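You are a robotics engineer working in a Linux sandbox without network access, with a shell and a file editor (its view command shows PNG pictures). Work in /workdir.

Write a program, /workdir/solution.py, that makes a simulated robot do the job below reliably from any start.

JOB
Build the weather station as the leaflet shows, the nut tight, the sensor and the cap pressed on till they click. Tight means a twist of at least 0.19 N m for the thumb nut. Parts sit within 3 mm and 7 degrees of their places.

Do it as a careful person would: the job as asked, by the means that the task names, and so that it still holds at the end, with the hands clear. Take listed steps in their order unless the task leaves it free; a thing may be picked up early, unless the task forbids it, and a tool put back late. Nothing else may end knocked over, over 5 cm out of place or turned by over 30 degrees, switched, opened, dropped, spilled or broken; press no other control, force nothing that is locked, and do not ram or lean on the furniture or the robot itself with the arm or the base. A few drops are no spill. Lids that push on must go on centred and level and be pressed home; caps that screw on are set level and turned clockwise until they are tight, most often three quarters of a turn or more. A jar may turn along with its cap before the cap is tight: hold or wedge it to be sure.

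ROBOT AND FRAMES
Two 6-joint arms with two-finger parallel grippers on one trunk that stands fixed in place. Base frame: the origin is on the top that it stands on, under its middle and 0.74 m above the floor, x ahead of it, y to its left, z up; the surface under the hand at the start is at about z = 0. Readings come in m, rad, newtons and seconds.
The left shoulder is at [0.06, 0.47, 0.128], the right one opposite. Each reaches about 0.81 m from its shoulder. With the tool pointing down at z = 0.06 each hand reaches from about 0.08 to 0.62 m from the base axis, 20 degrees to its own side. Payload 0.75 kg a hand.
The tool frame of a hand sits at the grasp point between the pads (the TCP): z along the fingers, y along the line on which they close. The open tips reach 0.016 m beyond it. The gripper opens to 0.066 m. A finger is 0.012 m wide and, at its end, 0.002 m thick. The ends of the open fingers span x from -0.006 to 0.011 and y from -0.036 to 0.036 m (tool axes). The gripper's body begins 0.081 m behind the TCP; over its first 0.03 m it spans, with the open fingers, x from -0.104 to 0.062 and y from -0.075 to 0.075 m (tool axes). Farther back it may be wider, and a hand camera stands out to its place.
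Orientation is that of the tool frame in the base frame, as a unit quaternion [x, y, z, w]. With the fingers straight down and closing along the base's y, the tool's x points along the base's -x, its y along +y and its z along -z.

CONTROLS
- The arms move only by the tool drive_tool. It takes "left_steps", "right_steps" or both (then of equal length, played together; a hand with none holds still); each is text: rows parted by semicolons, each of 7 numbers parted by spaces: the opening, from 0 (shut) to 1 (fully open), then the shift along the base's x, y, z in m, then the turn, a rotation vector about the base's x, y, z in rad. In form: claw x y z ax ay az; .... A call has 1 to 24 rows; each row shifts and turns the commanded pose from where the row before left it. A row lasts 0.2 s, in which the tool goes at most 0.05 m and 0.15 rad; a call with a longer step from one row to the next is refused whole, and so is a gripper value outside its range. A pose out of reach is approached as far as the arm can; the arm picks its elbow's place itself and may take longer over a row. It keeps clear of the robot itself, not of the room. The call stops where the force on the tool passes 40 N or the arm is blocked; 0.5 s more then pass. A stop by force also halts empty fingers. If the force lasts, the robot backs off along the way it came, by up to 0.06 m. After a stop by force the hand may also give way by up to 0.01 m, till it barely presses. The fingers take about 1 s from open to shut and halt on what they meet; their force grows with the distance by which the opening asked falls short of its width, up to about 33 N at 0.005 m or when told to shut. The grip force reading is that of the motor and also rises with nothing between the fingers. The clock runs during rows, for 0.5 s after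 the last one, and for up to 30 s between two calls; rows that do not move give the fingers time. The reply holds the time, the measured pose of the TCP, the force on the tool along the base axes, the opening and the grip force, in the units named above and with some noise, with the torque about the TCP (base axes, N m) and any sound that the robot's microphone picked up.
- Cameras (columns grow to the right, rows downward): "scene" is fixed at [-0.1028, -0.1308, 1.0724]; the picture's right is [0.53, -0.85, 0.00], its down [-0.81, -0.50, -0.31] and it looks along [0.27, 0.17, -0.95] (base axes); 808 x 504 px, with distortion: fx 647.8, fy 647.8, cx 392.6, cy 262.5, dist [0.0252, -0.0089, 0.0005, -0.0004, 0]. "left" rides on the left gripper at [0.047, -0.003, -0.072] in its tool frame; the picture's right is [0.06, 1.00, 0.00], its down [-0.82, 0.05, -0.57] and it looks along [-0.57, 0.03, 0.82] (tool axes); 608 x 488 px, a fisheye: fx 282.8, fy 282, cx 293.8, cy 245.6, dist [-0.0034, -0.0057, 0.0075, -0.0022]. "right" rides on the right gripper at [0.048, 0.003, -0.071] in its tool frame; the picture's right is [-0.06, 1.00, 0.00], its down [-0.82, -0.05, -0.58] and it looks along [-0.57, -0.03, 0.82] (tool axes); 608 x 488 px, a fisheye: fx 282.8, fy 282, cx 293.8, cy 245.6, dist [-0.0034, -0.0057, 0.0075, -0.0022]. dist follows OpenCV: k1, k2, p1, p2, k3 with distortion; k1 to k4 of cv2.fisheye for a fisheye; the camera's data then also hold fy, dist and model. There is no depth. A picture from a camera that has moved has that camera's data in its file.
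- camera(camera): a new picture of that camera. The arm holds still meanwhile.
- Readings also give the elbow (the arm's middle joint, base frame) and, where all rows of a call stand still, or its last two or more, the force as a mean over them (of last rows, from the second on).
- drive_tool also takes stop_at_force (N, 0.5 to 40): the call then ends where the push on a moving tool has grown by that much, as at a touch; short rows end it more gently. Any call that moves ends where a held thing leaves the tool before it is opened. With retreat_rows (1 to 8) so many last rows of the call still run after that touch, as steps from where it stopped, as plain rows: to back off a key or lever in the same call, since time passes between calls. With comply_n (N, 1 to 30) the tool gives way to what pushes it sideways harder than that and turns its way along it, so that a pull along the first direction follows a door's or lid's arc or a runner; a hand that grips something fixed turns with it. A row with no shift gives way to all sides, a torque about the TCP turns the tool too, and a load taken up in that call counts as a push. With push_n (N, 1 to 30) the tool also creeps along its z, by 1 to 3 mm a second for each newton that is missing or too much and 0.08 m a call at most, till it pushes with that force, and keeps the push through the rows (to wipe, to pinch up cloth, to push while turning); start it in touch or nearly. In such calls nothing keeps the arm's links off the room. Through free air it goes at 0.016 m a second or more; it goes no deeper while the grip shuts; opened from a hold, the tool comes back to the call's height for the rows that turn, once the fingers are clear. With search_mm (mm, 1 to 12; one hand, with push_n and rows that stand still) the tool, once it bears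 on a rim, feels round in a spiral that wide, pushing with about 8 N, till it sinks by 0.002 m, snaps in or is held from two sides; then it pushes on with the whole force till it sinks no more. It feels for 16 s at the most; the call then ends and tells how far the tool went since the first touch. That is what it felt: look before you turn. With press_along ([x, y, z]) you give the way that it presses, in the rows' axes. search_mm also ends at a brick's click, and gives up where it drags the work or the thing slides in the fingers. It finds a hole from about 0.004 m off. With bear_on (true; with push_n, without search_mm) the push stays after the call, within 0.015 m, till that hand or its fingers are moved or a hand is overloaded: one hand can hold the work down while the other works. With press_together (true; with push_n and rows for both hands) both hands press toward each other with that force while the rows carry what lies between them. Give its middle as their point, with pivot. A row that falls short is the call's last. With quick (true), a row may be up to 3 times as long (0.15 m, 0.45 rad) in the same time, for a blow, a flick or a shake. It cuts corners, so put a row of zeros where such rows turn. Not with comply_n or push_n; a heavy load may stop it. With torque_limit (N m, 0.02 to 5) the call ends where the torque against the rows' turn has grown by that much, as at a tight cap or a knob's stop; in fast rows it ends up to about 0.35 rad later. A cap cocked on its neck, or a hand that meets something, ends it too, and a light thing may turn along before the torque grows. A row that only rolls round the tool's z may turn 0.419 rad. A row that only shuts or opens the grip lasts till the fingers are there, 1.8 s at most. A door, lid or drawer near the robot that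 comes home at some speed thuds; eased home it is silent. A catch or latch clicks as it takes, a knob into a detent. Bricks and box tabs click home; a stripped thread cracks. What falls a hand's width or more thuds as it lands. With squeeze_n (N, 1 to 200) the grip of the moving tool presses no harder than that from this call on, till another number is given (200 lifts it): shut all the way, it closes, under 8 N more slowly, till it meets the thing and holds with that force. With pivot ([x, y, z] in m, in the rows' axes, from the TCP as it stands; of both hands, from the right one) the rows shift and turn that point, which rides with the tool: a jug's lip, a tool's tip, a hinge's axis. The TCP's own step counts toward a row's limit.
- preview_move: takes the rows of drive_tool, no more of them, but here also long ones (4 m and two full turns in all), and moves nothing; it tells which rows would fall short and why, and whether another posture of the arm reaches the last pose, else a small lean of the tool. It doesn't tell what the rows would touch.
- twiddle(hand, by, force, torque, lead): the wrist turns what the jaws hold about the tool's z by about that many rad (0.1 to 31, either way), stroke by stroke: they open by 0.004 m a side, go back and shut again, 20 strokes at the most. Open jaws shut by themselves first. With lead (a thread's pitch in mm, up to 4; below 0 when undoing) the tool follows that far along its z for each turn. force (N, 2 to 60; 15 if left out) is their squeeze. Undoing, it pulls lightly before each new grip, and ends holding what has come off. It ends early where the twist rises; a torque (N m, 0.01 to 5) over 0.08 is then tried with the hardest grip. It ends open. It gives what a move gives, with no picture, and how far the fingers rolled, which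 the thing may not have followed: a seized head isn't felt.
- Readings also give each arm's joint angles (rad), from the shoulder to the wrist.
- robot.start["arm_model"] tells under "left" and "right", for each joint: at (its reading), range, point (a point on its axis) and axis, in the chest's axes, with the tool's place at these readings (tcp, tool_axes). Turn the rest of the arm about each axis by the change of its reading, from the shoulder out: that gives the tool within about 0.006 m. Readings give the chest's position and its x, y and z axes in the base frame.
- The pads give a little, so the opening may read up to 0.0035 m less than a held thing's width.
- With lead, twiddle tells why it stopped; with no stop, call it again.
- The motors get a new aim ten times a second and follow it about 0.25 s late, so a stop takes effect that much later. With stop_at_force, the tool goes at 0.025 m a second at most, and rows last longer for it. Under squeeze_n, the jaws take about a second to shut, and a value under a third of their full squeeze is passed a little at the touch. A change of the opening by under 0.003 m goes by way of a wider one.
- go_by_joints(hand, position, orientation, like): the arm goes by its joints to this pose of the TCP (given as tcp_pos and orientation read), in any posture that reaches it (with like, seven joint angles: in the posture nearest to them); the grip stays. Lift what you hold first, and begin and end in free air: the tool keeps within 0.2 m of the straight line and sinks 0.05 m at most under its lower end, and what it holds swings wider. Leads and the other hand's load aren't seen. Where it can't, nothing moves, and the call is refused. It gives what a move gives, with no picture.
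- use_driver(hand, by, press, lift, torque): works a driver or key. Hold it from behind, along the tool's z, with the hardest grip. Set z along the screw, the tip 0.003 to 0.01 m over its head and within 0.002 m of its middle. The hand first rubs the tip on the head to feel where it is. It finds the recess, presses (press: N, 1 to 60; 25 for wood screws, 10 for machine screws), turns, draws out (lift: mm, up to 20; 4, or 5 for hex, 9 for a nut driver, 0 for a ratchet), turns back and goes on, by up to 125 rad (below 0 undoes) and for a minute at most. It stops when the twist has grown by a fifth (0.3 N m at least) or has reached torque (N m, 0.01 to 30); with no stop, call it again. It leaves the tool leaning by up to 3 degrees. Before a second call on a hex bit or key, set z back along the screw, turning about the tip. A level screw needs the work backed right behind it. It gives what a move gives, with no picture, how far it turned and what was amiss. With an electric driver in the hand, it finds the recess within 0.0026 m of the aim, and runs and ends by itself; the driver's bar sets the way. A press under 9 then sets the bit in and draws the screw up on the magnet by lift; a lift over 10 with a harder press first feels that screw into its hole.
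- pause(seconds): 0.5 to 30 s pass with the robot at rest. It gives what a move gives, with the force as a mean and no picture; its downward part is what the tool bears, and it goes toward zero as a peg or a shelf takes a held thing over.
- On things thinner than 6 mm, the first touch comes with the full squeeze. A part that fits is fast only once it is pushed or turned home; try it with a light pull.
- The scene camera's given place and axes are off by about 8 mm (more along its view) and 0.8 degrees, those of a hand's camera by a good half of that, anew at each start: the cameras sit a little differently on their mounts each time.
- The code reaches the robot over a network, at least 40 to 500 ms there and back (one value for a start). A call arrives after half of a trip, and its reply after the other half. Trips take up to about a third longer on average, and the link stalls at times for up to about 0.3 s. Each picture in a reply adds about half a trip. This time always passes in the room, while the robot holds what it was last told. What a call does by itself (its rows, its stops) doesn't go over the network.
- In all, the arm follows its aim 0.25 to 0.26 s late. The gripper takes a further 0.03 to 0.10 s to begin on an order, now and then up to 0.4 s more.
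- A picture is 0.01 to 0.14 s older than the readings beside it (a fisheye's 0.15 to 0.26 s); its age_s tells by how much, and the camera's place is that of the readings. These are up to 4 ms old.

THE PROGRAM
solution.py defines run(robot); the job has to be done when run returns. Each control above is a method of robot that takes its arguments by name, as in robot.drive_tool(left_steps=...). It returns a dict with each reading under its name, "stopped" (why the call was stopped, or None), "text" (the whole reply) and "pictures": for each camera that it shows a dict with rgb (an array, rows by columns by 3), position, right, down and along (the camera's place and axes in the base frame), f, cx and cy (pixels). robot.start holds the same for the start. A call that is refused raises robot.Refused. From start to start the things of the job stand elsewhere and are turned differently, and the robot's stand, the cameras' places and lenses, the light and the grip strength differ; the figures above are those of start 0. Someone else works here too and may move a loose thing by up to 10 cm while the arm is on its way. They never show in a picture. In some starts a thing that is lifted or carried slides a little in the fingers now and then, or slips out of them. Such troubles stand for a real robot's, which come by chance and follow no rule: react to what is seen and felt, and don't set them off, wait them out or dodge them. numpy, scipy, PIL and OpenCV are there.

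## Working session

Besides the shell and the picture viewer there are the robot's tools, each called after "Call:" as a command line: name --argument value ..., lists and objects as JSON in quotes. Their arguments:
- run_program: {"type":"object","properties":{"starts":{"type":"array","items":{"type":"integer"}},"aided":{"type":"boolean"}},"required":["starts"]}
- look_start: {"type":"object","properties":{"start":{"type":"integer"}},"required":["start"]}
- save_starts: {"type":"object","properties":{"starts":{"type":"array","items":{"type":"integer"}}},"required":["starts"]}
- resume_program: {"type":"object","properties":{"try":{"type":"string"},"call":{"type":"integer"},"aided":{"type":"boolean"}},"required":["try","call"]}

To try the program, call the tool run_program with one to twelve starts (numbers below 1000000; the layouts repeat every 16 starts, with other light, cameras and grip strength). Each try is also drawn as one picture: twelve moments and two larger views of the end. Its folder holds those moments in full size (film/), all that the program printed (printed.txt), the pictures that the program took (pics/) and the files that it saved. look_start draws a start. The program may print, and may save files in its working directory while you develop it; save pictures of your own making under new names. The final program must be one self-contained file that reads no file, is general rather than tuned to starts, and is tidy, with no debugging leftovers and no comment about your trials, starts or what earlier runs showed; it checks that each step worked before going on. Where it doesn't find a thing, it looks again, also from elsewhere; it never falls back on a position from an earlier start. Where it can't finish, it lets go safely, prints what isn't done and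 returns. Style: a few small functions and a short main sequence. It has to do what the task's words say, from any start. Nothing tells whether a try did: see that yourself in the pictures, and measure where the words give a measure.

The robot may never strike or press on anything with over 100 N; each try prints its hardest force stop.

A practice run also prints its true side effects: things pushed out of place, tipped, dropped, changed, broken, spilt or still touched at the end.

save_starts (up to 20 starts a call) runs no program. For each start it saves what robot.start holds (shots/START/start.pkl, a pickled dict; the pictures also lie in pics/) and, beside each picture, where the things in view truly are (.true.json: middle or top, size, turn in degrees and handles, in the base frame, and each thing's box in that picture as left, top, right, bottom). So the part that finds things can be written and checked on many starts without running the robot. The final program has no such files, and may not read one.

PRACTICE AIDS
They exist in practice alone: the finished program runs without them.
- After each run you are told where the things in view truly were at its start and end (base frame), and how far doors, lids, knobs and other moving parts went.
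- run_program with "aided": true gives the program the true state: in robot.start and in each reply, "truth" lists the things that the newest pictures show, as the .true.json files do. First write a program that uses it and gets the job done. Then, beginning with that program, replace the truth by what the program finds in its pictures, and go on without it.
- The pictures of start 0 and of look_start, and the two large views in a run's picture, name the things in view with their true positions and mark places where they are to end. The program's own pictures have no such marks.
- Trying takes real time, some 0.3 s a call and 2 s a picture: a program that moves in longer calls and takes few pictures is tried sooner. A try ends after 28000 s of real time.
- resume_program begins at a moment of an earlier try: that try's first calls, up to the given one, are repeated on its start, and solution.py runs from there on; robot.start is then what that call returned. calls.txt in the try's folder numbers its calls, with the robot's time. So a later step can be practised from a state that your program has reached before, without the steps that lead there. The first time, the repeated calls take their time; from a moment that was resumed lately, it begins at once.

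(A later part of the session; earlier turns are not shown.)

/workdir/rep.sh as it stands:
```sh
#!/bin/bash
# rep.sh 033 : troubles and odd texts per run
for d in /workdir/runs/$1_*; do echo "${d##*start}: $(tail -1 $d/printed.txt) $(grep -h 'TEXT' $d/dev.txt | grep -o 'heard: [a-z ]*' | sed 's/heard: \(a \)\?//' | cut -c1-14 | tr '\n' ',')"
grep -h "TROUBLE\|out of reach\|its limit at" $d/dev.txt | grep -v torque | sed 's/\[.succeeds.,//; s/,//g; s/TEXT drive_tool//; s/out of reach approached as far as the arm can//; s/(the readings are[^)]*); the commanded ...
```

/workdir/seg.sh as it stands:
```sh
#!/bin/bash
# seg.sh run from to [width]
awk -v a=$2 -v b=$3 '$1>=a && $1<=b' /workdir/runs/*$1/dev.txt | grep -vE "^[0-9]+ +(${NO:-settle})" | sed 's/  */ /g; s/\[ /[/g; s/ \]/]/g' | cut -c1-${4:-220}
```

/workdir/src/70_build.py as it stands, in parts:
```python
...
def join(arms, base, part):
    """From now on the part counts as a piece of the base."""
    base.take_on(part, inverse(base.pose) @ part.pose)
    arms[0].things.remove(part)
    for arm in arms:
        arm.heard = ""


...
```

```bash
cd /workdir; ./rep.sh 037; grep -n "STEP\|TROUBLE" runs/037_start73/dev.txt | cut -c1-120
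```

```text
64: left 0 t=2037 cpu=441 snap,snap,
    116 TROUBLE the louvre is no longer where it was  stack put_on bring take]
    546  {} stopped in row 7 (right hand): the force on the tool passed its limit at 40 N 
    589  {} stopped in row 8 (right hand): the force on the tool passed its limit at 40 N 
65: left 0 t=2430 cpu=566 snap,snap,
    700 TROUBLE the cup is no longer where it was  mount_cup put_on bring choose lay_out take]
    781 TROUBLE the left arm finds no free way  mount_cup put_on bring choose lay_out take travel]
    871 TROUBLE the left arm finds no free way  mount_cup put_on bring choose lay_out carry travel]
66: left 0 t=1780 cpu=430 snap,pop,snap,snap,
    655  {} right hand : row 3 (row 3: the arm would meet the robots body; short by 0.005 m and 0.0 rad)
    709  {} right hand : row 5 (row 5: the arm would meet the robots body; short by 0.007 m and 0.0 rad)
    780  {} right hand : row 5 (row 5: the arm would meet the robots body; short by 0.004 m and 0.0 rad)
67: left 0 t=1992 cpu=488 snap,snap,
    159 TROUBLE the louvre is no longer where it was  stack put_on bring take]
68: left 0 t=2956 cpu=752 snap,snap,
    794 TROUBLE the cup is no longer where it was  mount_cup put_on bring choose lay_out take]
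    874 TROUBLE the cup is no longer where it was  mount_cup put_on bring choose lay_out take]
    954 TROUBLE the cup is no longer where it was  mount_cup put_on bring choose lay_out take]
    1036  {} right hand : row 7 (row 7: the arm would meet the robots body; short by 0.007 m and 0.017 rad)
    1037  {} right hand : row 1 (row 1: the arm would meet the robots body; short by 0.005 m and 0.017 rad)
    1041  {} right hand : row 1 (row 1: the arm would meet the robots body; short by 0.005 m and 0.0 rad)
    1042  {} right hand : row 1 (row 1: the arm would meet the robots body; short by 0.045 m and 0.122 rad)
    1042 TROUBLE the right arm did not get where it was sent  mount_cup put_on bring choose lay_out carry travel follow]
    1044  {} right hand : row 1 (row 1: the arm would meet the robots body; short by 0.009 m and 0.017 rad)
    1045  {} right hand : row 1 (row 1: the arm would meet the robots body; short by 0.028 m and 0.017 rad)
    1046  {} right hand : row 1 (row 1: the arm would meet the robots body; short by 0.004 m and 0.0 rad)
    1126 TROUBLE the right arm finds no way back  mount_cup put_on bring choose lay_out take claim withdraw]
    1207  {} right hand : row 4 (row 4: the arm would meet the robots body; short by 0.003 m and 0.0 rad)
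    1208  {} right hand : row 1 (row 1: the arm would meet the robots body; short by 0.009 m and 0.017 rad)
    1209  {} right hand : row 1 (row 1: the arm would meet the robots body; short by 0.005 m and 0.0 rad)
    1217  {} right hand : row 1 (row 1: the arm would meet the robots body; short by 0.004 m and 0.0 rad)
69: left 0 t=1831 cpu=428 snap,snap,
    83 TROUBLE the foot is not where it should be  mount_sensor put_on bring choose make_handy look_over observe]
70: left 0 t=1810 cpu=442 snap,snap,
71: left 0 t=2319 cpu=465 snap,snap,
    112 TROUBLE the sensor is not where it should be  mount_sensor put_on insert measure observe]
    310 TROUBLE the fingers missed the louvre  stack put_on bring take]
    945 TROUBLE the cup is no longer where it was  mount_cup put_on bring take]
72: left 0 t=2200 cpu=473 snap,snap,
73: left 6 t=3917 cpu=970 snap,pop,snap,
    184 TROUBLE the sensor is not where it should be  mount_sensor put_on insert measure observe]
    850 TROUBLE the bearing does not go into its place  stack put_on insert]
    1039 TROUBLE the bearing does not go into its place  stack put_on insert]
    1228 TROUBLE the bearing does not go into its place  stack put_on insert]
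    1431 TROUBLE the bearing does not go into its place  stack put_on insert]
    1640 TROUBLE the bearing does not go into its place  stack put_on insert]
    1833 TROUBLE the bearing does not go into its place  stack put_on insert]
74: left 0 t=1899 cpu=508 snap,snap,
    672 TROUBLE the fingers missed the cup  mount_cup put_on bring choose lay_out take]
75: left 0 t=2040 cpu=500 snap,snap,
    678 TROUBLE the rotor is not where it should be  mount_cup put_on sits observe]
3:64 STEP the sensor
106:184 TROUBLE the sensor is not where it should be ['succeeds', 'mount_sensor', 'put_on', 'insert', 'measure', 'observ
158:313 STEP louvre 1
192:353 STEP louvre 2
226:390 STEP louvre 3
258:425 STEP louvre 4
291:461 STEP the roof
320:492 STEP the nut
474:726 STEP the bearing
611:850 TROUBLE the bearing does not go into its place ['succeeds', 'stack', 'put_on', 'insert']
737:1039 TROUBLE the bearing does not go into its place ['succeeds', 'stack', 'put_on', 'insert']
864:1228 TROUBLE the bearing does not go into its place ['succeeds', 'stack', 'put_on', 'insert']
1005:1431 TROUBLE the bearing does not go into its place ['succeeds', 'stack', 'put_on', 'insert']
1152:1640 TROUBLE the bearing does not go into its place ['succeeds', 'stack', 'put_on', 'insert']
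1281:1833 TROUBLE the bearing does not go into its place ['succeeds', 'stack', 'put_on', 'insert']
```

```bash
cd /workdir && ./seg.sh 037_start73 690 800 200 | head -90
```

```text
690 roll 1490.30 [0.43 -0.99 127.74] [0.32 0.06] -1.71 24.80 [-1.5 5.1 17.7] 0.10
696 seek observe foot 0.72/2002 d[-1.2 0.6 0.2 -0.1 -0. 2.3]
696 seek observe nut 0.89/368 d[0.1 -0.4 -0.2 -0.1 -0.1 0.1]
696 fit observe nut 0.89/367 d[0. -0. 0. -0.1 -0.1 0.] foot 0.74/1985 d[0. -0. -0.2 -0. 0. 0.] rel [-0.2 -2.1 122.7] [-0.8 -0.5] 16
700 roll 1511.60 [-0.4 -1.74 127.6] [-0.07 0.79] -1.71 24.40 [-0.3 -0.2 18.4] 0.09
706 seek observe foot 0.72/2027 d[-0.4 0.3 0.1 0. -0.1 1.4]
706 seek observe nut 0.88/360 d[0.2 0.1 -0.1 -0.1 0.2 -0.1]
706 fit observe nut 0.88/360 d[-0. 0. -0. -0. 0.1 -0.1] foot 0.72/2020 d[0. -0. 0.1 0. -0. 0.6] rel [0. -2.1 122.6] [-0.5 -0.5] 16
711 TEXT drive_tool {'torque_limit': 0.3} stopped in row 8 (left hand): the torque grew by the amount asked; the commanded pose is now the measured one
711 roll 1533.30 [-3.1 -0.39 127.35] [0. -0.15] -2.05 24.40 [3.6 -9. 7.9] -0.12
717 seek observe foot 0.74/1959 d[1.1 -0.6 -0. -0.3 -0.1 3.4]
717 seek observe nut 0.89/349 d[0.1 -0.5 -0. 0.1 0.2 -0.]
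717 fit observe nut 0.90/349 d[-0. -0.1 0.1 -0.1 0.1 -0.1] foot 0.74/1969 d[0. -0. -0.1 -0. 0. 1.7] rel [-0.2 -2.6 122.7] [-0.2 -0.6] 14
722 roll 1554.40 [-0.34 -0.81 127.53] [-0.02 0.02] -2.52 24.60 [-0.7 -4.6 24.] 0.51
726 STEP the bearing
727 SAVE 7 t=1563 cpu=335
727 plan bearing right 0.00 15.00 [1.22 0.03 2.27 -0.37 0.83 1.43] [1.39 0.53 1.07 -0.23 1.44 0.92]
730 seek take bearing 0.72/212 d[-0.2 0.8 -0.5 0.4 0.9 0.1]
732 seek take bearing 0.78/470 d[-0.1 -0.6 -0.3 0.5 0. 0.3]
735 gap 20.80 21.60
735 watch 0.60 False
739 watch 0.37 True
741 seek observe foot 0.71/2160 d[-0.5 -2.3 0.3 0.1 0.2 -0.1]
741 seek observe bearing 0.88/427 d[-0.4 0.4 0.5 -0.2 0.1 -0.4]
741 fit observe bearing 0.89/424 d[-0.3 -0.1 0.3 0. 0.4 0.1] foot 0.70/2166 d[-0. 0. -0.1 0. 0.1 0.9] rel [-0.3 1.9 194.4] [0.4 0.2] -1
744 seek observe foot 0.67/2211 d[-0.1 0.2 0.1 -0.1 0.1 -3.]
744 seek observe bearing 0.90/411 d[0.3 0.1 -0.4 0.1 -0.4 -0.]
744 fit observe bearing 0.90/412 d[-0. -0. 0. 0.1 0. -0.1] foot 0.71/2207 d[-0.2 0. -0.1 -0. 0.1 -6.] rel [-1.2 0.9 177.4] [-0.8 -0.] 8
751 dip 29.00 [0.21 -0.31 33.36] [0.9 -0.8 0.7]
752 dip 29.00 [0.34 -0.03 33.37] [1.6 5.1 3.5]
753 dip 29.00 [0.37 0.1 33.38] [0.3 5.9 4.2]
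755 seek observe foot 0.76/2201 d[-0. -0.1 -0.1 -0.1 -0.1 -8.3]
755 seek observe bearing 0.88/401 d[0.1 0.1 -0.1 0.3 0.1 0.4]
755 fit observe bearing 0.88/401 d[0. 0. -0. 0. 0. 0.4] foot 0.80/2194 d[0. -0. 0.1 -0.1 -0.1 -7.5] rel [-0.1 0.2 171.3] [-0.2 -0.9] 25
758 seek observe foot 0.80/2181 d[0.1 0.3 0.2 0. -0.1 -5.3]
758 seek observe bearing 0.91/409 d[0.1 -0. -0. -0.3 -0.3 0.4]
758 fit observe bearing 0.91/409 d[-0. -0. 0. -0. 0.1 0.2] foot 0.81/2177 d[0. 0. 0.2 -0. -0.1 -5.4] rel [-0.4 -1.6 178.3] [-0.4 0.6] 36
761 dip 28.29 [-0.24 1.24 32.77] [2.4 13.7 9.]
762 dip 28.29 [-0.12 1.37 32.77] [0.8 6.9 4.7]
763 dip 28.29 [-0.14 1.26 32.77] [2. 13.2 9.3]
765 seek observe foot 0.82/2190 d[-0.3 -0.2 -0.2 -0.1 0. -3.8]
765 seek observe bearing 0.88/398 d[-0.1 -0. 0.1 -0.5 1.2 -0.2]
765 fit observe bearing 0.86/399 d[0.1 0. -0.1 -0.2 -0.2 -0.3] foot 0.82/2197 d[0. 0. 0.1 -0. -0.1 -2.2] rel [-0.8 1. 171.] [0.7 0.] 41
768 seek observe foot 0.81/2196 d[0.1 -0.3 -0.1 0. 0. -2.3]
768 seek observe bearing 0.91/405 d[-0.1 0. 0.1 0.4 0.1 0.3]
768 fit observe bearing 0.89/404 d[-0.1 -0. 0.1 -0. 0.1 0.4] foot 0.81/2199 d[0. 0. 0.1 0. -0. -0.9] rel [-0.9 -1.3 174.5] [0.4 0.2] 45
772 dip 28.01 [0.34 1.13 32.84] [1.7 11.7 8.6]
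773 dip 28.01 [0.26 1.4 32.87] [0.5 -0.8 1.8]
774 dip 28.01 [-0.11 0.39 33.13] [-1.9 -13.1 -3.9]
776 seek observe foot 0.80/2203 d[0.1 0.1 0.1 -0. 0. -1.]
776 seek observe bearing 0.90/395 d[0.1 0. -0.1 -0.2 0. -0.1]
776 fit observe bearing 0.90/396 d[0.1 0. -0. -0. -0.2 -0.3] foot 0.81/2203 d[-0. 0. 0. 0. -0. -0.1] rel [-0.3 -0.3 171.] [-0. -0.2] 45
779 seek observe foot 0.80/2189 d[0.2 0.1 0. 0. -0. 0.]
779 seek observe bearing 0.93/410 d[-0.1 -0. 0. 0. 0.1 -0.2]
779 fit observe bearing 0.91/413 d[0. 0. 0. 0.1 0. -0.6] foot 0.81/2190 d[-0. 0. 0. 0. -0. 0.4] rel [-1.6 -1.1 176.] [0.5 0.4] 44
787 dip 27.97 [0.06 -0.2 32.75] [1.5 9.9 7.4]
788 dip 27.97 [-0.08 -0.82 32.62] [-1.9 -11.8 -3.1]
789 dip 27.97 [0.08 -0.33 32.33] [0.6 8.1 5.3]
791 seek observe foot 0.80/2205 d[0.2 -0. -0.1 -0.3 0.2 -0.1]
791 seek observe bearing 0.90/401 d[0.1 0. -0.1 -0.5 0.1 -0.2]
791 fit observe bearing 0.91/400 d[-0. -0. 0.1 -0. 0. -0.2] foot 0.80/2205 d[-0. -0. -0. -0. 0. -0.] rel [-0.2 -1.7 170.6] [-0.1 -0.2] 44
794 seek observe foot 0.82/2202 d[-0.3 0.1 0.1 0.3 -0.2 0.2]
794 seek observe bearing 0.90/409 d[-0. 0. 0. 0.3 0.3 -0.5]
794 fit observe bearing 0.89/410 d[-0.1 -0. 0.1 -0. 0.1 -0.7] foot 0.81/2199 d[0. 0. -0. 0. -0. -0.1] rel [-1.1 -0.6 176.1] [0.7 0.7] 43
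```

```bash
cd /workdir && cat fs.py; ls runs/037_start73/fits | awk -F_ '$1>=735 && $1<=790' | tr '\n' ' '
```

```text
"""contact sheet of fit overlays: fs.py run:n,n-m ..."""
from tools import *
import sys
ims=[]
for a in sys.argv[1:]:
    r,ns=a.split(':'); d=sorted(glob.glob(f'runs/*{r}'))[-1]; R=[[int(v) for v in n.split('-')] for n in ns.split(',')]
    for f in sorted(glob.glob(d+'/fits/*.jpg')):
        if any(x[0]<=int(f[-8:-4])<=x[-1] for x in R):
            im=np.array(Image.open(f)); ims+=[im[:,k:k+300] for k in range(0,im.shape[1],300)]
sheet(ims,min(4,len(ims)),'v/a.png')
```

```bash
cd /workdir && python fs.py 037_start73:717,741,755,776,779,791 && ls runs/037_start73/pics | head -3
```

```text
000_left.json
000_left.png
000_right.json
```

View /workdir/v/a.png

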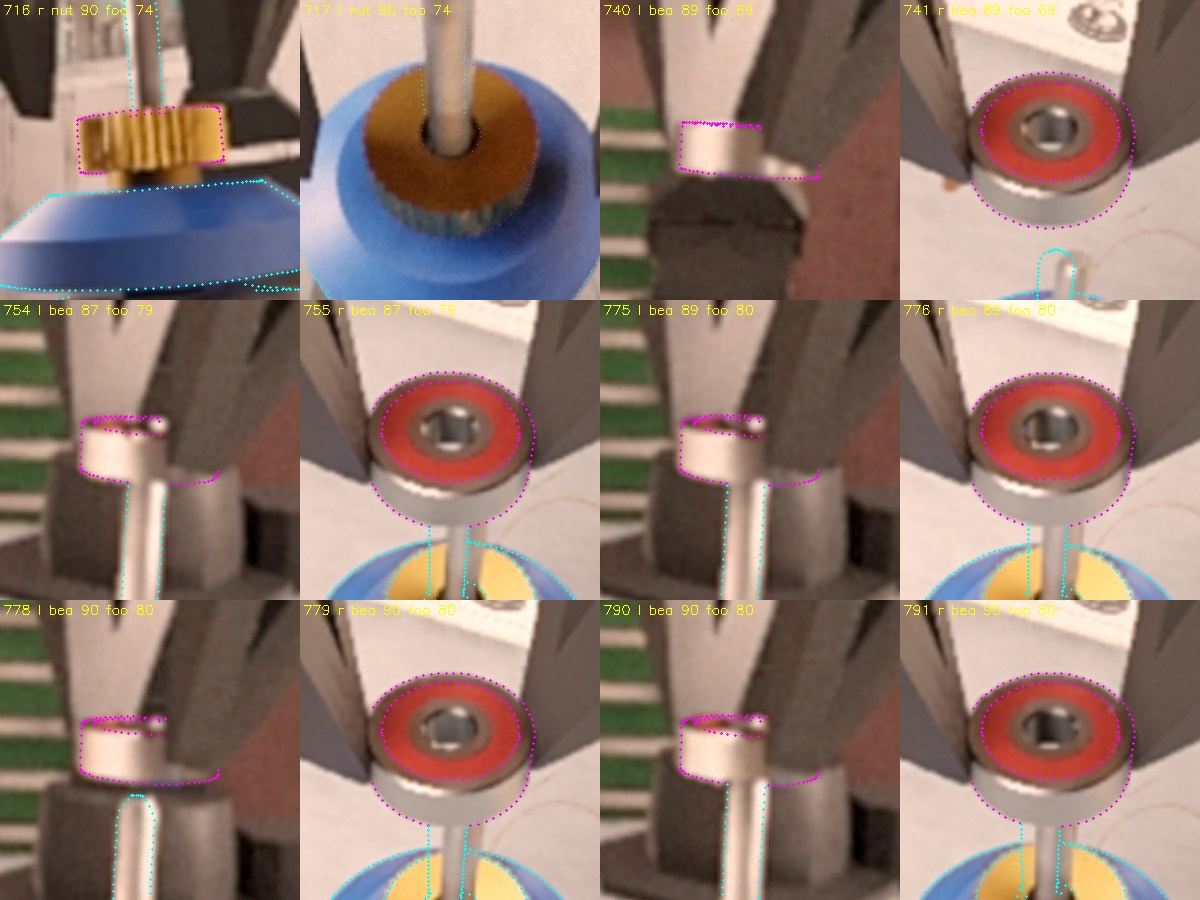

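```bash
cd /workdir && grep -E "seated|STEP" runs/037_start73/dev.txt | head -14 | sed 's/  */ /g' | cut -c1-100; ./seg.sh 037_start73 515 725 200 | grep -E "fit observe nut|seek observe foot" | sed -E 's/d\[[^]]*\] foot/foot/; s/observe//' | cut -c1-130 | awk '/seek/{s=$0; next} {print s " || " $0}' | sed -E 's/\|\|.*rel/rel/'; cat src/30_shapes.py | sed -n 1,137p
```

```text
64 STEP the sensor
300 seated sensor [-0.21 -0.2 -0.39] 0.33
313 STEP louvre 1
353 seated louvre [-0.04 -0.43 0.1 ] 0.25
353 STEP louvre 2
390 seated louvre [0.11 0.41 0.01] 0.30
390 STEP louvre 3
425 seated louvre [0.11 0.71 0. ] 0.25
425 STEP louvre 4
461 seated louvre [-0.23 0.34 0.13] 1.08
461 STEP the roof
492 seated roof [ 0.02 -1.43 -1.43] 1.47
492 STEP the nut
528 seated nut [-0.58 -1.48 -1.72] 1.59
522 seek  foot 0.77/2177 d[0.1 0.3 -0. -0.5 0.1 2.2] rel [0. -2.1 130.6] [0.4 -0.3] 11
538 seek  foot 0.72/1930 d[-0.7 1.1 -0.1 -0.4 -0.1 -0.5] rel [-0.2 -2.1 130.] [0.6 0.1] 16
548 seek  foot 0.71/1897 d[1.3 -0. -0.2 -0.1 -0. 2.9] rel [-0.2 -2.2 128.9] [0.1 0.1] 15
559 seek  foot 0.69/1930 d[0.6 0.5 -0.3 0.1 0.1 -0.9] rel [-0.3 -2. 128.] [-0. -0.5] 16
569 seek  foot 0.70/1948 d[-0.2 1.3 -0.1 0. -0. -2.8] rel [-0.2 -1.8 126.9] [-0. -1.] 17
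579 seek  foot 0.70/1946 d[0.5 0.8 0.1 0. 0. -1.2] rel [-0.3 -1.7 125.8] [0.5 -1.2] 17
590 seek  foot 0.69/1962 d[0.3 1.3 0. -0.1 -0.1 -0.8] rel [-0.1 -1.8 124.6] [0.3 -1.6] 19
601 seek  foot 0.70/2026 d[-0.9 1.2 0.5 -0.1 0. 1.7] rel [-0.3 -2. 124.2] [0.1 -1.5] 18
612 seek  foot 0.71/2016 d[-0.6 1. 0. 0.1 0. 2.3] rel [-0.2 -1.7 123.6] [-0.1 -1.2] 16
622 seek  foot 0.71/2010 d[-1.2 0.6 0.1 0. -0. 1.8] rel [-0.2 -1.9 123.8] [-0.2 -1.3] 15
633 seek  foot 0.75/2041 d[-1. 1.4 -0. -0.2 0. -0.4] rel [-0.3 -2.1 123.3] [-0.3 -1.3] 14
644 seek  foot 0.73/2030 d[-0.7 0.9 -0.3 -0.1 -0.1 -1.7] rel [-0.2 -2.5 123.4] [-0.4 -1.5] 17
654 seek  foot 0.74/2023 d[0.1 0.4 0.1 0.1 0.2 3.3] rel [-0.4 -2. 122.9] [-0.2 -1.3] 16
665 seek  foot 0.73/2046 d[-1.4 0.5 0.1 -0.1 -0.1 -0.8] rel [-0.2 -2.4 122.8] [-0.2 -1.2] 17
675 seek  foot 0.75/2008 d[-0.5 1.2 -0.2 0.2 0.1 1.7] rel [-0.4 -1.9 122.7] [-0.4 -0.9] 16
686 seek  foot 0.74/1998 d[-0.5 1. -0.2 0.2 -0. -0.5] rel [-0.1 -1.6 122.8] [-0.7 -0.7] 16
696 seek  foot 0.72/2002 d[-1.2 0.6 0.2 -0.1 -0. 2.3] rel [-0.2 -2.1 122.7] [-0.8 -0.5] 16
706 seek  foot 0.72/2027 d[-0.4 0.3 0.1 0. -0.1 1.4] rel [0. -2.1 122.6] [-0.5 -0.5] 16
717 seek  foot 0.74/1959 d[1.1 -0.6 -0. -0.3 -0.1 3.4] rel [-0.2 -2.6 122.7] [-0.2 -0.6] 14


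# ---------------------------------------------------------------- shapes

class Solid:
    """A convex piece of one colour, with points along its edges. Only traced pieces are fitted."""

    def __init__(self, colour, corners, traced=True):
        self.colour, self.traced, self.corners = colour, traced, np.array(corners, float) * MM
        self.middle = self.corners.mean(axis=0)
        self.radius = length(self.corners - self.middle).max()
        hull = ConvexHull(self.corners)
        self.planes, self.bulky = np.unique(hull.equations.round(7), axis=0), hull.volume > 0.1 * MM * hull.area
        rows = []
        for face, k in itertools.product(range(len(hull.simplices)), range(3)):
            other = hull.neighbors[face, k]
            normals = hull.equations[[face, other], :3]
            if face < other and normals[0] @ normals[1] < 0.99999:
                a, b = self.corners[np.delete(hull.simplices[face], k)]
                count = max(1, round(length(b - a) / max(1.2 * MM, self.radius / 25)))
                rows += [(a + (b - a) * (i + 0.5) / count, (b - a) / count, *normals) for i in range(count)]
        self.edges = np.array(rows)

    def distance(self, points):
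        return np.max(points @ self.planes[:, :3].T + self.planes[:, 3], axis=1)

    def outline(self, eye):
        """Points of the outline seen from eye, their outward normals and the edge each stands for."""
        facing = np.einsum("nij,nj->ni", self.edges[:, 2:], eye - self.edges[:, 0])
        points, along, first, second = np.moveaxis(self.edges[facing.prod(axis=1) < 0], 1, 0)
        outward = unit(np.cross(along, points - eye))
        return points, outward * np.sign(np.sum(outward * (points - self.middle), axis=1))[:, None], along

    def entered(self, eye, points):
        """The share of the way from eye to each point at which the ray enters, or infinity."""
        ways, share = points - eye, np.full(len(points), np.inf)
        near = length(np.cross(unit(ways), self.middle - eye)) < self.radius
        if near.any():
            rate = ways[near] @ self.planes[:, :3].T
            cut = -(self.planes[:, :3] @ eye + self.planes[:, 3]) / (rate + 1e-15)
            enter, leave = np.where(rate < 0, cut, 0).max(axis=1), np.where(rate >= 0, cut, np.inf).min(axis=1)
            share[near] = np.where(enter < leave, enter, np.inf)
        return share


class Body:
    """A thing of a known shape at a pose, and how well it matched the pictures when it was last fitted."""

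    def __init__(self, kind, frame, shape=None):
        self.kind, self.pose, self.shape = kind, frame, shape or SHAPES[kind]
        self.radius = max(length(solid.corners).max() for solid in self.shape)
        self.match, self.handled = 0.0, False

    def corners(self):
        return apply(self.pose, np.vstack([solid.corners for solid in self.shape]))

    def middle(self):
        return apply(self.pose, self.shape[0].middle)

    def distance(self, points):
        local = apply(inverse(self.pose), points)
        return np.min([solid.distance(local) for solid in self.shape if solid.bulky], axis=0)

    def balls(self):
        return np.array([[*solid.middle, solid.radius] for solid in self.shape])

    def take_on(self, part, seat):
        """Makes the part, at this pose in the body's own axes, a piece of the body."""
        added = [Solid(solid.colour, apply(seat, solid.corners) / MM, solid.traced) for solid in part.shape]
        self.__init__(self.kind, self.pose, self.shape + added)


def lathe(*rings, sides=48):
    """Corners of a round piece from (radius, height) pairs."""
    return np.array([r * heading(a) + z * Z for r, z in rings for a in np.arange(sides) * 2 * np.pi / sides])


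def box(xs, ys, zs, bevel=0.0):
    corners = np.array(list(itertools.product(xs, ys, zs)), float)
    inward = np.sign(corners.mean(axis=0) - corners) * bevel
    return np.vstack([corners + inward * (1 - axis) for axis in (X, Y, Z)]) if bevel else corners


def spun(corners, vector):
    return corners @ turn(vector).T


def disc(colour, radius, height):
    return Solid(colour, lathe((radius, height), (radius, height + 0.02), sides=16 + int(radius)))


@functools.cache
def finger_shapes(half):
    finger = np.vstack([box((-1.7, 8.5), (0, 2), (15.3,)), box((-26, 23), (6, 28), (-46, -60))]) + [0, half, 0]
    root = box((-26, 23), (half + 6, 78), (-46, -97))
    return [Solid("dark", corners * [1, side, 1], False) for corners in (finger, root) for side in (1, -1)]


def fingers(tool, gap):
    return Body("fingers", tool, finger_shapes(round(gap / MM) / 2))


BOWL = spun(lathe(*[(16.2 * np.cos(a), -16.2 * np.sin(a)) for a in np.linspace(0, 1.45, 7)], sides=28), -90 * DEG * X)
BLOCKS = [(-94, 42), (-16, 42), (62, 42)]
LEAFLET_LEAN = 27 * DEG
SHAPES = {
    "foot": [Solid("grey", lathe((48, 2.7), (48, 11), (47, 12), sides=60)), Solid("white", lathe((28, 12), (28, 17.6))),
             Solid("black", box((-7.7, 7.7), (-23.65, -14.15), (17.6, 25))),
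             Solid("metal", lathe((6.4, 17.6), (6.4, 47.5), sides=16)), Solid("metal", lathe((3.9, 47.5), (3.9, 135), sides=16)),
             Solid("metal", lathe((2.9, 135), (2.9, 169), (1, 172), sides=16))],
    "sensor": [Solid("green", box((-7, 7), (-4.4, 4.4), (5.5, 20), 1)), Solid("yellow", box((-4.4, 4.4), (-1.45, 1.45), (0, 5.5))),
               *[Solid("white", box((-4, 4), (y, 1.005 * y), (9, 16.5)), False) for y in (-4.4, 4.4)]],
    "louvre": [Solid("white", lathe((28, 0), (28, 8.5), (7, 13))), Solid("white", lathe((6.5, 8), (6.5, 16), sides=16), False),
               disc("hole", 4.2, 16), disc("hole", 4.2, -0.04), disc("crease", 28, 8.5)],
    "roof": [Solid("blue", lathe((28, 0), (28, 8.4), (18.8, 16))), disc("hole", 4.2, 16), disc("hole", 4.2, -0.04)],
    "nut": [Solid("yellow", lathe((12.7, 4.5), (12.7, 14), sides=32)), Solid("yellow", lathe((8, 0), (8, 4.5), sides=16), False),
            disc("hole", 4.35, 14), disc("hole", 4.35, -0.04)],
    "bearing": [Solid("metal", lathe((10.8, 0), (10.8, 7), sides=32)), disc("red", 8.85, 7), disc("metal", 5.5, 7.02)],
    "hub": [Solid("orange", lathe((26, 0), (26, 21))), disc("hole", 3.15, 21), disc("hole", 11.3, -0.04),
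            *[Solid("hole", spun(box((13.4, 20.6), (-3.6, 3.6), (21, 21.02)), k * 120 * DEG * Z)) for k in range(3)]],
    "cap": [Solid("red", lathe((6.7, 0), (6.7, 21), (1.7, 24), sides=24))],
    "cup": [Solid("black", BOWL + [43.2, 2.2, 0]), Solid("black", box((-6, 6), (-6, 6), (-6.8, 6.7), 0.6)),
            Solid("black", box((-3.3, 3.3), (-3.3, 3.3), (-21.4, 0), 0.5)), Solid("black", box((0, 29), (-2.5, 2.5), (-2.1, 2.1)))],
    "board": [Solid("wood", box((-120, 120), (-75, 75), (0, 11))), Solid("wood", box((-102, -86), (-43, -33), (11, 19)), False),
              *[Solid("wood", box((x - 9, x + 9), (y - 9, y + 9), (11, 27)), False) for x, y in BLOCKS],
              *[Solid("hole", box((x - 3.7, x + 3.7), (y - 3.7, y + 3.7), (27, 27.02))) for x, y in BLOCKS]],
    "leaflet": [Solid("white", spun(box((-210, 210), (0, 3), (0, 297)), -LEAFLET_LEAN * X)),
                Solid("table", np.vstack([box((-205, 205), (15, 193), (0,)), box((-205, 205), (140, 193), (250,))]), False)],
    "post": [Solid("dark", lathe((56, 0), (56, 25), sides=16), False),
             *[Solid("dark", lathe((25, z), (25, z + 200), sides=12), False) for z in (0, 200, 400)]],
    "stand": [Solid("dark", lathe((110, 0), (110, 12), sides=16), False), Solid("dark", box((-200, 0), (-60, 60), (0, 45)), False),
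              Solid("dark", lathe((72, 0), (72, 70), (55, 150), sides=12), False)],
    "barred": [Solid("table", box((-200, 107), (-74, 74), (-50, 99), 16), False),
               Solid("table", lathe((97, 0), (110, 35), (110, 65), (97, 100), (70, 135), sides=24), False)],
    "unseen": [Solid("table", box((80, 380), (-60, 180), (0, 172)), False), Solid("table", box((-150, 600), (-550, 550), (0, 35)), False),
               Solid("table", np.vstack([box((330, 700), (-330, 420), (0,)), box((465, 700), (-330, 420), (265,))]), False)],
}
```

```bash
cd /workdir && cat > q10.py <<'EOF'
import glob,re,collections,numpy as np,sys
S=collections.defaultdict(list); T=collections.defaultdict(list)
for f in sorted(sum([glob.glob(f'runs/{r}_*/dev.txt') for r in sys.argv[1:]],[])):
    step=None;n=0;prev=''
    for l in open(f):
        w=l.split()
        if len(w)<2: continue
        if w[1]=='STEP':
            if step: T[step].append((n,f[5:-8]))
            step=' '.join(w[2:]);n=0
        if w[1]=='dip' and prev!='dip': n+=1
        if w[1] in('dip','fit'): prev=w[1]
        if w[1]=='seated':
            v=[float(x) for x in re.findall(r'-?\d+\.\d*',l)]
            if max(map(abs,v[:3]))<9: S[step].append(v)
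    T[step].append((n,f[5:-8]))
for k in S:
    a=np.array(S[k]); print(k.ljust(12),len(a),'med',np.median(a,0).round(2),'sd',a.std(0).round(2),'max',abs(a).max(0).round(1),'tries',np.bincount([t[0] for t in T[k]])[:10],[t for t in T[k] if t[0]>4])
EOF
python q10.py 031 033 037
```

```text
the sensor   33 med [ 0.04  0.1  -0.36  0.97] sd [0.23 0.3  0.41 0.52] max [0.6 0.6 1.  2.5] tries [ 3 29  2  0  1  0  1] [(6, '037_start73')]
louvre 1     33 med [ 0.05  0.   -0.1   0.28] sd [0.27 0.33 0.16 0.15] max [0.5 0.5 0.4 0.7] tries [ 0 33] []
louvre 2     33 med [-0.03 -0.06 -0.05  0.21] sd [0.37 0.37 0.25 0.19] max [0.7 1.1 1.1 0.9] tries [ 0 33] []
louvre 3     33 med [ 0.01 -0.03 -0.15  0.23] sd [0.33 0.31 0.2  0.12] max [0.7 0.7 0.6 0.7] tries [ 0 33] []
louvre 4     33 med [ 0.08 -0.12 -0.15  0.21] sd [0.29 0.29 0.29 0.2 ] max [0.6 0.6 1.1 1.1] tries [ 0 33] []
the roof     33 med [ 0.01  0.04 -0.7   0.71] sd [0.3  0.42 0.55 0.39] max [0.6 1.4 2.5 1.9] tries [ 0 33] []
the nut      42 med [-0.02 -0.12 -0.98  1.  ] sd [0.35 0.4  1.39 1.27] max [1.  1.5 6.2 5.6] tries [ 0 33] []
the bearing  30 med [ 0.29 -0.16 -0.78  1.04] sd [0.56 0.55 0.55 0.45] max [1.2 1.8 2.4 2.2] tries [ 0 27  2  1  0  0  0  0  0  0] [(54, '037_start73')]
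the hub      30 med [ 0.15 -0.32 -0.37  0.42] sd [0.63 0.62 0.62 0.19] max [1.3 1.8 2.1 0.8] tries [ 0 29  1] []
the cap      30 med [-0.17  0.02  0.08  0.74] sd [0.28 0.25 0.17 0.54] max [0.8 0.6 0.4 2.3] tries [ 0 28  1  1] []
cup 1        33 med [0.47 0.19 0.51 2.35] sd [0.32 0.54 1.31 1.38] max [1.  1.8 7.3 5.6] tries [ 0 26  3  0  0  0  0  0  0  0] [(10, '031_start47')]
cup 2        30 med [0.44 0.2  0.5  2.78] sd [0.37 0.46 0.39 1.38] max [1.7 1.2 1.1 6.2] tries [ 0 29  1] []
cup 3        31 med [0.41 0.22 0.48 2.74] sd [0.43 0.49 0.69 1.76] max [1.3 1.5 3.  7.8] tries [ 0 27  2  1] []
```

```bash
cd /workdir && ./seg.sh 037_start68 786 800 260; ./seg.sh 037_start68 860 880 700 | grep -v "^[0-9]* fit\|seek refit"; ./seg.sh 037_start68 945 956 200 | grep -v stock; ./seg.sh 037_start68 1020 1050 200 | grep -v stock;  python fs.py 037_start68:794,872-874,952-954,1028-1032
```

```text
789 seek observe rotor 0.82/1740 d[-0.2 1.6 0.8 -0.2 -0.5 0.4]
789 fit observe rotor 0.83/1737 d[0.2 0. 0. -0.1 -0.3 -0.1]
789 plan cup right 7.15 109.75 [1.35 0.44 1.74 0.56 1.05 1.19] [1.54 0.35 1.89 -0.34 1.26 -0.63]
792 seek take cup 0.56/304 d[0.2 -0.2 0.9 -0. -1. 0.3]
794 seek take cup 0.42/671 d[0.7 0.2 -0.2 1. -1.9 0.1]
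794 TROUBLE the cup is no longer where it was ['succeeds', 'mount_cup', 'put_on', 'bring', 'choose', 'lay_out', 'take']
795 SAVE t794 t=1705 cpu=440
864 rest cup [859, 861, 864] 0.91 [0.2 1. 0.] 0.91 [0.2 1. 0.] 0.76 [-0. 1. 0.] 0.75 [-0. 1. 0.1]
864 watch 0.27 False
866 watch 0.75 False
870 seek observe rotor 0.82/1582 d[0.8 -0.1 -0.8 0.1 -0.3 0.2]
870 plan cup right 7.47 109.75 [1.35 0.43 1.75 0.57 1.04 1.19] [0.61 0.02 2.37 -0.69 0.78 -1.23]
872 seek take cup 0.60/311 d[-0.1 -0.5 1. 0.1 -0.8 1.]
874 seek take cup 0.47/678 d[0.7 0. -0.4 0.7 -0.9 -0.2]
874 TROUBLE the cup is no longer where it was ['succeeds', 'mount_cup', 'put_on', 'bring', 'choose', 'lay_out', 'take']
875 SAVE t874 t=1917 cpu=493
948 seek observe rotor 0.83/1643 d[0.9 -0. -0.5 0.2 -0.2 -0.4]
948 fit observe rotor 0.82/1642 d[0. 0. -0. 0. -0. 0.]
948 plan cup left 8.03 109.75 [-1.38 0.76 1.15 -0.48 1.42 -1.12] [-1.51 0.2 2.13 -0.05 1.28 -0.06]
952 seek take cup 0.60/308 d[-0.3 0.3 0.9 0.1 -0.8 0.9]
954 seek take cup 0.50/689 d[0. -0.2 0.1 -0.5 -0. 0.]
954 TROUBLE the cup is no longer where it was ['succeeds', 'mount_cup', 'put_on', 'bring', 'choose', 'lay_out', 'take']
955 SAVE t954 t=2124 cpu=538
1023 rest cup [1018, 1020, 1023] 0.92 [0.2 1. 0.] 0.92 [0.2 1. 0.] 0.72 [-0. 1. 0.1] 0.72 [-0. 1. 0.1]
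1023 watch 0.25 False
1025 watch 0.63 False
1029 seek observe rotor 0.85/1465 d[0.9 0. -0.1 0.1 -0.3 0.7]
1029 fit observe rotor 0.85/1467 d[0.1 0. 0.1 -0. -0. 0.]
1029 plan cup right 7.20 116.65 [1.29 0.47 1.76 0.74 1.1 1.05] [0.15 0.61 1.5 -0.04 1.66 -0.06]
1032 seek take cup 0.69/313 d[-0.1 0.6 -0.1 1.1 -0.5 -0.8]
1034 seek take cup 0.68/663 d[-0.1 -0.4 0.5 2.7 -0.4 -0.2]
1036 TEXT drive_tool {} right hand out of reach, approached as far as the arm can: row 7 (row 7: the arm would meet the robot's body; short by 0.007 m and 0.017 rad)
1037 TEXT drive_tool {} right hand out of reach, approached as far as the arm can: row 1 (row 1: the arm would meet the robot's body; short by 0.005 m and 0.017 rad)
1040 gap 31.30 32.20
1041 TEXT drive_tool {} right hand out of reach, approached as far as the arm can: row 1 (row 1: the arm would meet the robot's body; short by 0.005 m and 0.0 rad)
1042 TEXT drive_tool {} right hand out of reach, approached as far as the arm can: row 1 (row 1: the arm would meet the robot's body; short by 0.045 m and 0.122 rad)
1042 TROUBLE the right arm did not get where it was sent ['succeeds', 'mount_cup', 'put_on', 'bring', 'choose', 'lay_out', 'carry', 'travel', 'follow']
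1043 SAVE t1042 t=2350 cpu=595
1044 TEXT drive_tool {} right hand out of reach, approached as far as the arm can: row 1 (row 1: the arm would meet the robot's body; short by 0.009 m and 0.017 rad)
1045 TEXT drive_tool {} right hand out of reach, approached as far as the arm can: row 1 (row 1: the arm would meet the robot's body; short by 0.028 m and 0.017 rad)
1046 TEXT drive_tool {} right hand out of reach, approached as far as the arm can: row 1 (row 1: the arm would meet the robot's body; short by 0.004 m and 0.0 rad)
```

View /workdir/v/a.png

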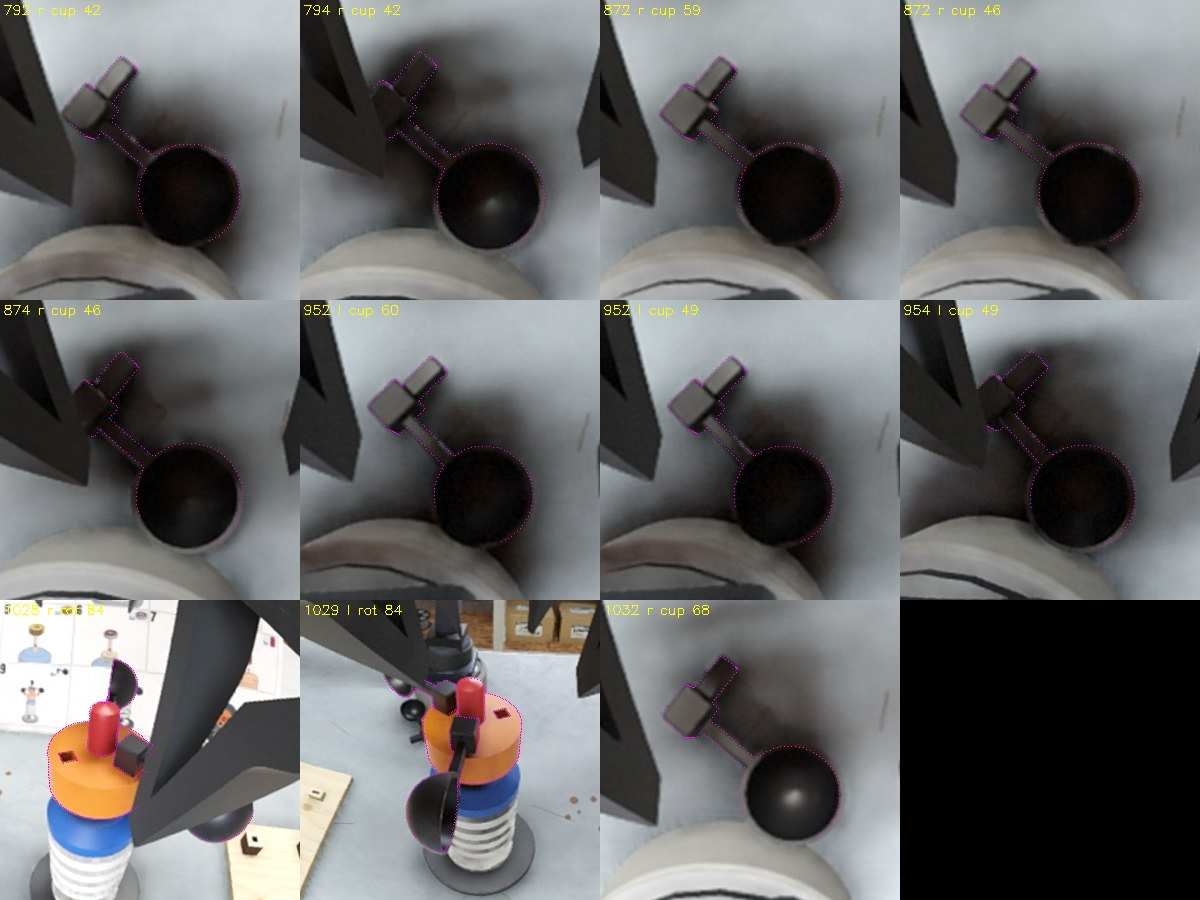

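```bash
cd /workdir && for f in runs/03[0137]_*/dev.txt; do grep -B2 "TROUBLE.*no longer" $f | grep "seek take" | tail -n 6 | awk -v f=${f:5:11} '{print f,$0}' | sed 's/  */ /g' | cut -c1-100; done; echo; for f in runs/03[0137]_*/dev.txt; do grep -B1 "TROUBLE.*not where it should" $f | grep -v TROUBLE | awk -v f=${f:5:11} '{print f,$0}' | sed 's/  */ /g' | cut -c1-150; done
```

```text
033_start49 67 seek take foot 0.91/685 d[ 0.4 0.2 1. 0.1 -0. -0.1]
033_start49 69 seek take foot 0.46/1581 d[ 0.3 -0. 0.2 -0. 0. 0. ]
033_start52 167 seek take sensor 0.43/151 d[ 2.4 -6.6 -0.9 -2.8 -1.7 -2.2]
033_start52 235 seek take sensor 0.72/140 d[ 2.7 -0.6 -3.6 -2.1 -5. 2.3]
033_start52 237 seek take sensor 0.48/310 d[ 0.7 -0.6 -0. 0.3 -0.7 0.1]
037_start64 116 seek take louvre 0.01/651 d[-0.2 -0.8 0.1 -0.1 -0. -0.1]
037_start65 700 seek take cup 0.30/323 d[ -2.1 18.2 0.1 -0. 0.2 -27.8]
037_start67 157 seek take louvre 0.97/692 d[ 0.3 0.3 0.1 -0.3 0.6 0.3]
037_start67 159 seek take louvre 0.46/1468 d[-0.4 0.5 0. 0. 0. 0.2]
037_start68 792 seek take cup 0.56/304 d[ 0.2 -0.2 0.9 -0. -1. 0.3]
037_start68 794 seek take cup 0.42/671 d[ 0.7 0.2 -0.2 1. -1.9 0.1]
037_start68 872 seek take cup 0.60/311 d[-0.1 -0.5 1. 0.1 -0.8 1. ]
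037_start68 874 seek take cup 0.47/678 d[ 0.7 0. -0.4 0.7 -0.9 -0.2]
037_start68 952 seek take cup 0.60/308 d[-0.3 0.3 0.9 0.1 -0.8 0.9]
037_start68 954 seek take cup 0.50/689 d[ 0. -0.2 0.1 -0.5 -0. 0. ]
037_start71 945 seek take cup 0.49/354 d[ 0.9 -3.2 -0.3 0.6 1.3 -1.5]

030_start33 827 fit observe rotor 0.25/963 d[ 0. 0. -0. -0.4 -0. -0.5]
030_start33 --
030_start33 896 fit observe rotor 0.16/1543 d[-0.3 -0.1 -0.1 -0. 0.1 -0.4]
030_start33 --
030_start33 966 fit observe rotor 0.21/1498 d[-0.4 -0.3 -0.8 -0.2 -0.1 -2.4]
030_start33 --
030_start33 1032 fit observe rotor 0.19/1535 d[-0.3 -0.2 -0.5 0.2 0.1 -0.3]
030_start33 --
030_start33 1102 fit observe rotor 0.16/1205 d[ 0.1 0.2 0.1 -0.1 0.2 -0.1]
030_start33 --
030_start33 1168 fit observe rotor 0.19/1617 d[-0.4 0.1 -0.4 0.4 0.3 -0.4]
031_start47 959 fit observe cup 0.18/449 d[-0. 0.1 -0.1 -0.2 0.2 0.1] rotor 0.65/2016 d[-0. 0. -0. 0. -0. 0.] rel [-11.6 -4. 63.5] [-6.9 2.5] -118
037_start69 83 seek observe foot 0.15/2692 d[3. 1.6 0.1 0.4 0.3 1.4]
037_start71 112 fit observe sensor 0.41/218 d[-0. -0.1 -0. -0.8 -0.6 0.9] foot 0.71/2561 d[ 0. 0. -0. 0. -0. -0.1] rel [ -0. -18.8 20.5] [0.1 1.7] 1
037_start73 184 fit observe sensor 0.45/204 d[ 0. -0.2 0. -0.1 0.1 1. ] foot 0.76/2400 d[ 0. -0. -0. -0. -0. -0.] rel [ 0.2 -20.4 20.8] [-0.6 -0.2] -1
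037_start75 678 fit observe rotor 0.21/907 d[ 0.1 -0.1 0.1 0. 0. -0.8]
```

```bash
cd /workdir && ./seg.sh 037_start64 525 592 170 | grep -v "seek obs"; echo; ./seg.sh 037_start66 645 657 170 | grep -v "seek obs"; echo;  ./seg.sh 037_start65 695 701 170; ./seg.sh 037_start65 765 782 600| grep -v "seek obs";  ./seg.sh 037_start65 850 885 170| grep -v "seek obs\|stock"; ./seg.sh 037_start65 935 975 170| grep -v "seek obs\|stock"
```

```text
526 roll 1197.10 [-1.57 2.29 128.47] [-0.43 -0.24] -1.72 24.70 [-2. -3. 16.4] 0.08
532 fit observe nut 0.97/335 d[-0. -0.1 -0.1 -0.2 0.1 0.] foot 0.81/1870 d[-0. 0. 0.1 -0. 0. 1.] rel [0.5 0. 124.] [0.1 0.2] -8
537 roll 1219.20 [-1.57 1.9 128.26] [0.56 -0.7] -1.72 24.70 [1.3 3. 23.4] 0.16
543 fit observe nut 0.95/337 d[0. 0. -0. 0.1 -0. 0.] foot 0.79/1874 d[-0. -0. -0. -0. 0. 3.] rel [0.2 0.1 123.6] [-0.1 -0.] -11
546 TEXT drive_tool {} stopped in row 7 (right hand): the force on the tool passed its limit at 40 N (the readings are from after the stop); the commanded pose is now the
547 roll 1239.10 [-1. 1.58 128.76] [-0.08 -0.17] -1.73 24.50 [0. -0.5 -0.2] 0.06
553 fit observe nut 0.99/329 d[-0. -0. -0.1 -0.1 -0. -0.] foot 0.80/1840 d[0. -0. 0. 0. 0. -0.9] rel [0.2 -0. 123.8] [-0.1 0.2] -10
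557 roll 1259.30 [-0.6 1.13 128.65] [0.11 -0.54] -1.71 25.20 [-0.2 -0.4 19.8] 0.14
563 fit observe nut 0.98/338 d[-0.1 -0.1 -0.1 -0.1 0.1 -0.] foot 0.80/1862 d[-0. 0. 0. -0. 0. 2.] rel [0. 0. 123.7] [0. 0.1] -12
568 roll 1282.20 [-0.63 1.5 128.53] [-0.06 -0.98] -1.72 24.50 [-2.9 -7.5 15.7] 0.15
574 fit observe nut 0.98/334 d[-0. -0.1 -0.1 -0.1 -0. 0.] foot 0.80/1863 d[-0. -0. 0. 0. 0. 1.1] rel [-0.3 0.1 123.6] [0.1 0.1] -13
579 TEXT drive_tool {'torque_limit': 0.3} stopped in row 8 (right hand): the torque grew by the amount asked; the commanded pose is now the measured one
579 roll 1305.70 [-1.69 2.57 128.46] [0.01 -0.7] -2.01 24.50 [-1.5 -2.8 0.6] -0.02
585 fit observe nut 0.96/342 d[-0. -0.1 -0.1 -0.1 0. 0.1] foot 0.81/1882 d[0. -0. -0.1 0.1 -0. 2.9] rel [0. 0.1 123.6] [0.2 0.] -16
589 TEXT drive_tool {} stopped in row 8 (right hand): the force on the tool passed its limit at 40 N (the readings are from after the stop); the commanded pose is now the
590 roll 1326.10 [-0.99 6.63 128.67] [-0.26 -0.38] -2.47 24.50 [-2.5 -2.7 0.] 0.12

647 dip 9.60 [0.79 -0.29 10.31] [-0.7 2.2 -3.]
648 dip 3.80 [0.25 0.32 2.93] [0.7 2.8 -2.1]
649 dip -2.00 [0.42 -0.06 0.82] [-0.1 1.6 1.4]
651 fit observe rotor 0.88/1252 d[-0. -0. -0. -0. -0. 0.]
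651 fit observe cup 0.74/448 d[-0. -0. 0. 0.3 0.1 -0.1] rotor 0.88/1255 d[0. 0. -0. -0. 0. 0.] rel [-8.8 14.5 29.5] [-1.4 -1.7] 117
655 TEXT drive_tool {} right hand out of reach, approached as far as the arm can: row 3 (row 3: the arm would meet the robot's body; short by 0.005 m and 0.0 rad)
657 fit observe rotor 0.92/1061 d[-0.1 -0.1 -0. -0. 0.1 -0.]
657 fit sits cup 0.71/558 d[-0. 0.1 0.1 0.3 -0.4 0.3] rotor 0.92/1060 d[-0. -0. -0. -0. 0. -0.] rel [-8.4 14.8 27.9] [-0.5 0.1] 120
657 seated cup [0.03 -0.11 0.09] 0.51
657 STEP cup 2

696 seek observe rotor 0.82/1841 d[-0.7 1.1 1.5 -0.1 -0.7 0.3]
696 fit observe rotor 0.82/1844 d[0.2 0.1 0.1 0. -0.1 0.]
696 plan cup left 3.22 82.56 [-1.5 0.75 1.28 0.54 1.56 0.63] [-1.73 0.24 2.21 0.71 1.11 0.56]
700 seek take cup 0.30/323 d[-2.1 18.2 0.1 -0. 0.2 -27.8]
700 TROUBLE the cup is no longer where it was ['succeeds', 'mount_cup', 'put_on', 'bring', 'choose', 'lay_out', 'take']
701 SAVE t700 t=1571 cpu=356
767 stock board 0.88 [296. -197. -1.] foot 0.82 [245. 43. 0.] cup 0.95 [156. 22. 8.]
774 rest cup [769, 771, 774] 0.86 [0.2 1. 0.2] 0.86 [0.2 1. 0.2] 0.61 [0.2 1. 0.1] 0.55 [0.2 1. 0.1]
774 watch 0.84 False
776 watch 0.49 False
780 fit observe rotor 0.85/1551 d[0.1 -0.1 -0.1 0. -0.1 -0.]
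780 plan cup left 3.64 82.56 [-1.5 0.72 1.32 0.46 1.57 0.25] [-1.23 0.14 2.35 1.11 0.72 0.84]
781 TROUBLE the left arm finds no free way ['succeeds', 'mount_cup', 'put_on', 'bring', 'choose', 'lay_out', 'take', 'travel']
782 SAVE t781 t=1807 cpu=427
853 rest cup [847, 849, 853] 0.84 [0.2 1. 0.2] 0.83 [0.2 1. 0.2] 0.56 [0.2 1. 0.1] 0.53 [0.2 1. 0.2]
853 watch 0.84 False
855 watch 0.44 False
860 fit observe rotor 0.83/1541 d[0.1 -0.1 -0.1 0. -0.2 -0.]
860 plan cup left 3.94 82.56 [-1.5 0.71 1.32 0.46 1.57 0.25] [-1.01 0.06 2.48 -1.15 0.72 -1.1]
863 seek take cup 0.91/348 d[0.1 -0. 0.6 -1.5 -0.7 0.6]
865 seek take cup 0.85/811 d[-0. 0.1 -0.1 -1. -0.4 0.1]
869 gap 31.40 32.20
871 TROUBLE the left arm finds no free way ['succeeds', 'mount_cup', 'put_on', 'bring', 'choose', 'lay_out', 'carry', 'travel']
872 SAVE t871 t=2062 cpu=492
953 rest cup [947, 949, 953] 0.86 [0.2 1. 0.2] 0.85 [0.2 1. 0.2] 0.57 [0.2 1. 0.1] 0.54 [0.1 1. 0.2]
953 watch 0.84 False
955 watch 0.44 False
959 fit observe rotor 0.83/1446 d[0.1 -0. -0.1 -0. -0.2 0.1]
959 plan cup left 3.99 90.00 [-1.5 0.58 1.51 0.47 1.33 0.44] [-1.05 0.2 2.16 -0.34 1.22 -0.56]
962 seek take cup 0.94/370 d[-0.2 0.1 0. -1.1 -1.4 0.7]
964 seek take cup 0.89/845 d[0.2 -0.1 0.5 -1.4 -0.1 -0.1]
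967 gap 32.20 32.20
975 handy rotor 0.00 1.89 0.00 [246.21 42.2 140.72] 2.68 inf
975 plan cup left 3.01 90.00 [-1.32 -0.07 2.44 0.13 0.69 2.03] [-0.85 0.15 2.41 -2.59 1.05 1.19]
```

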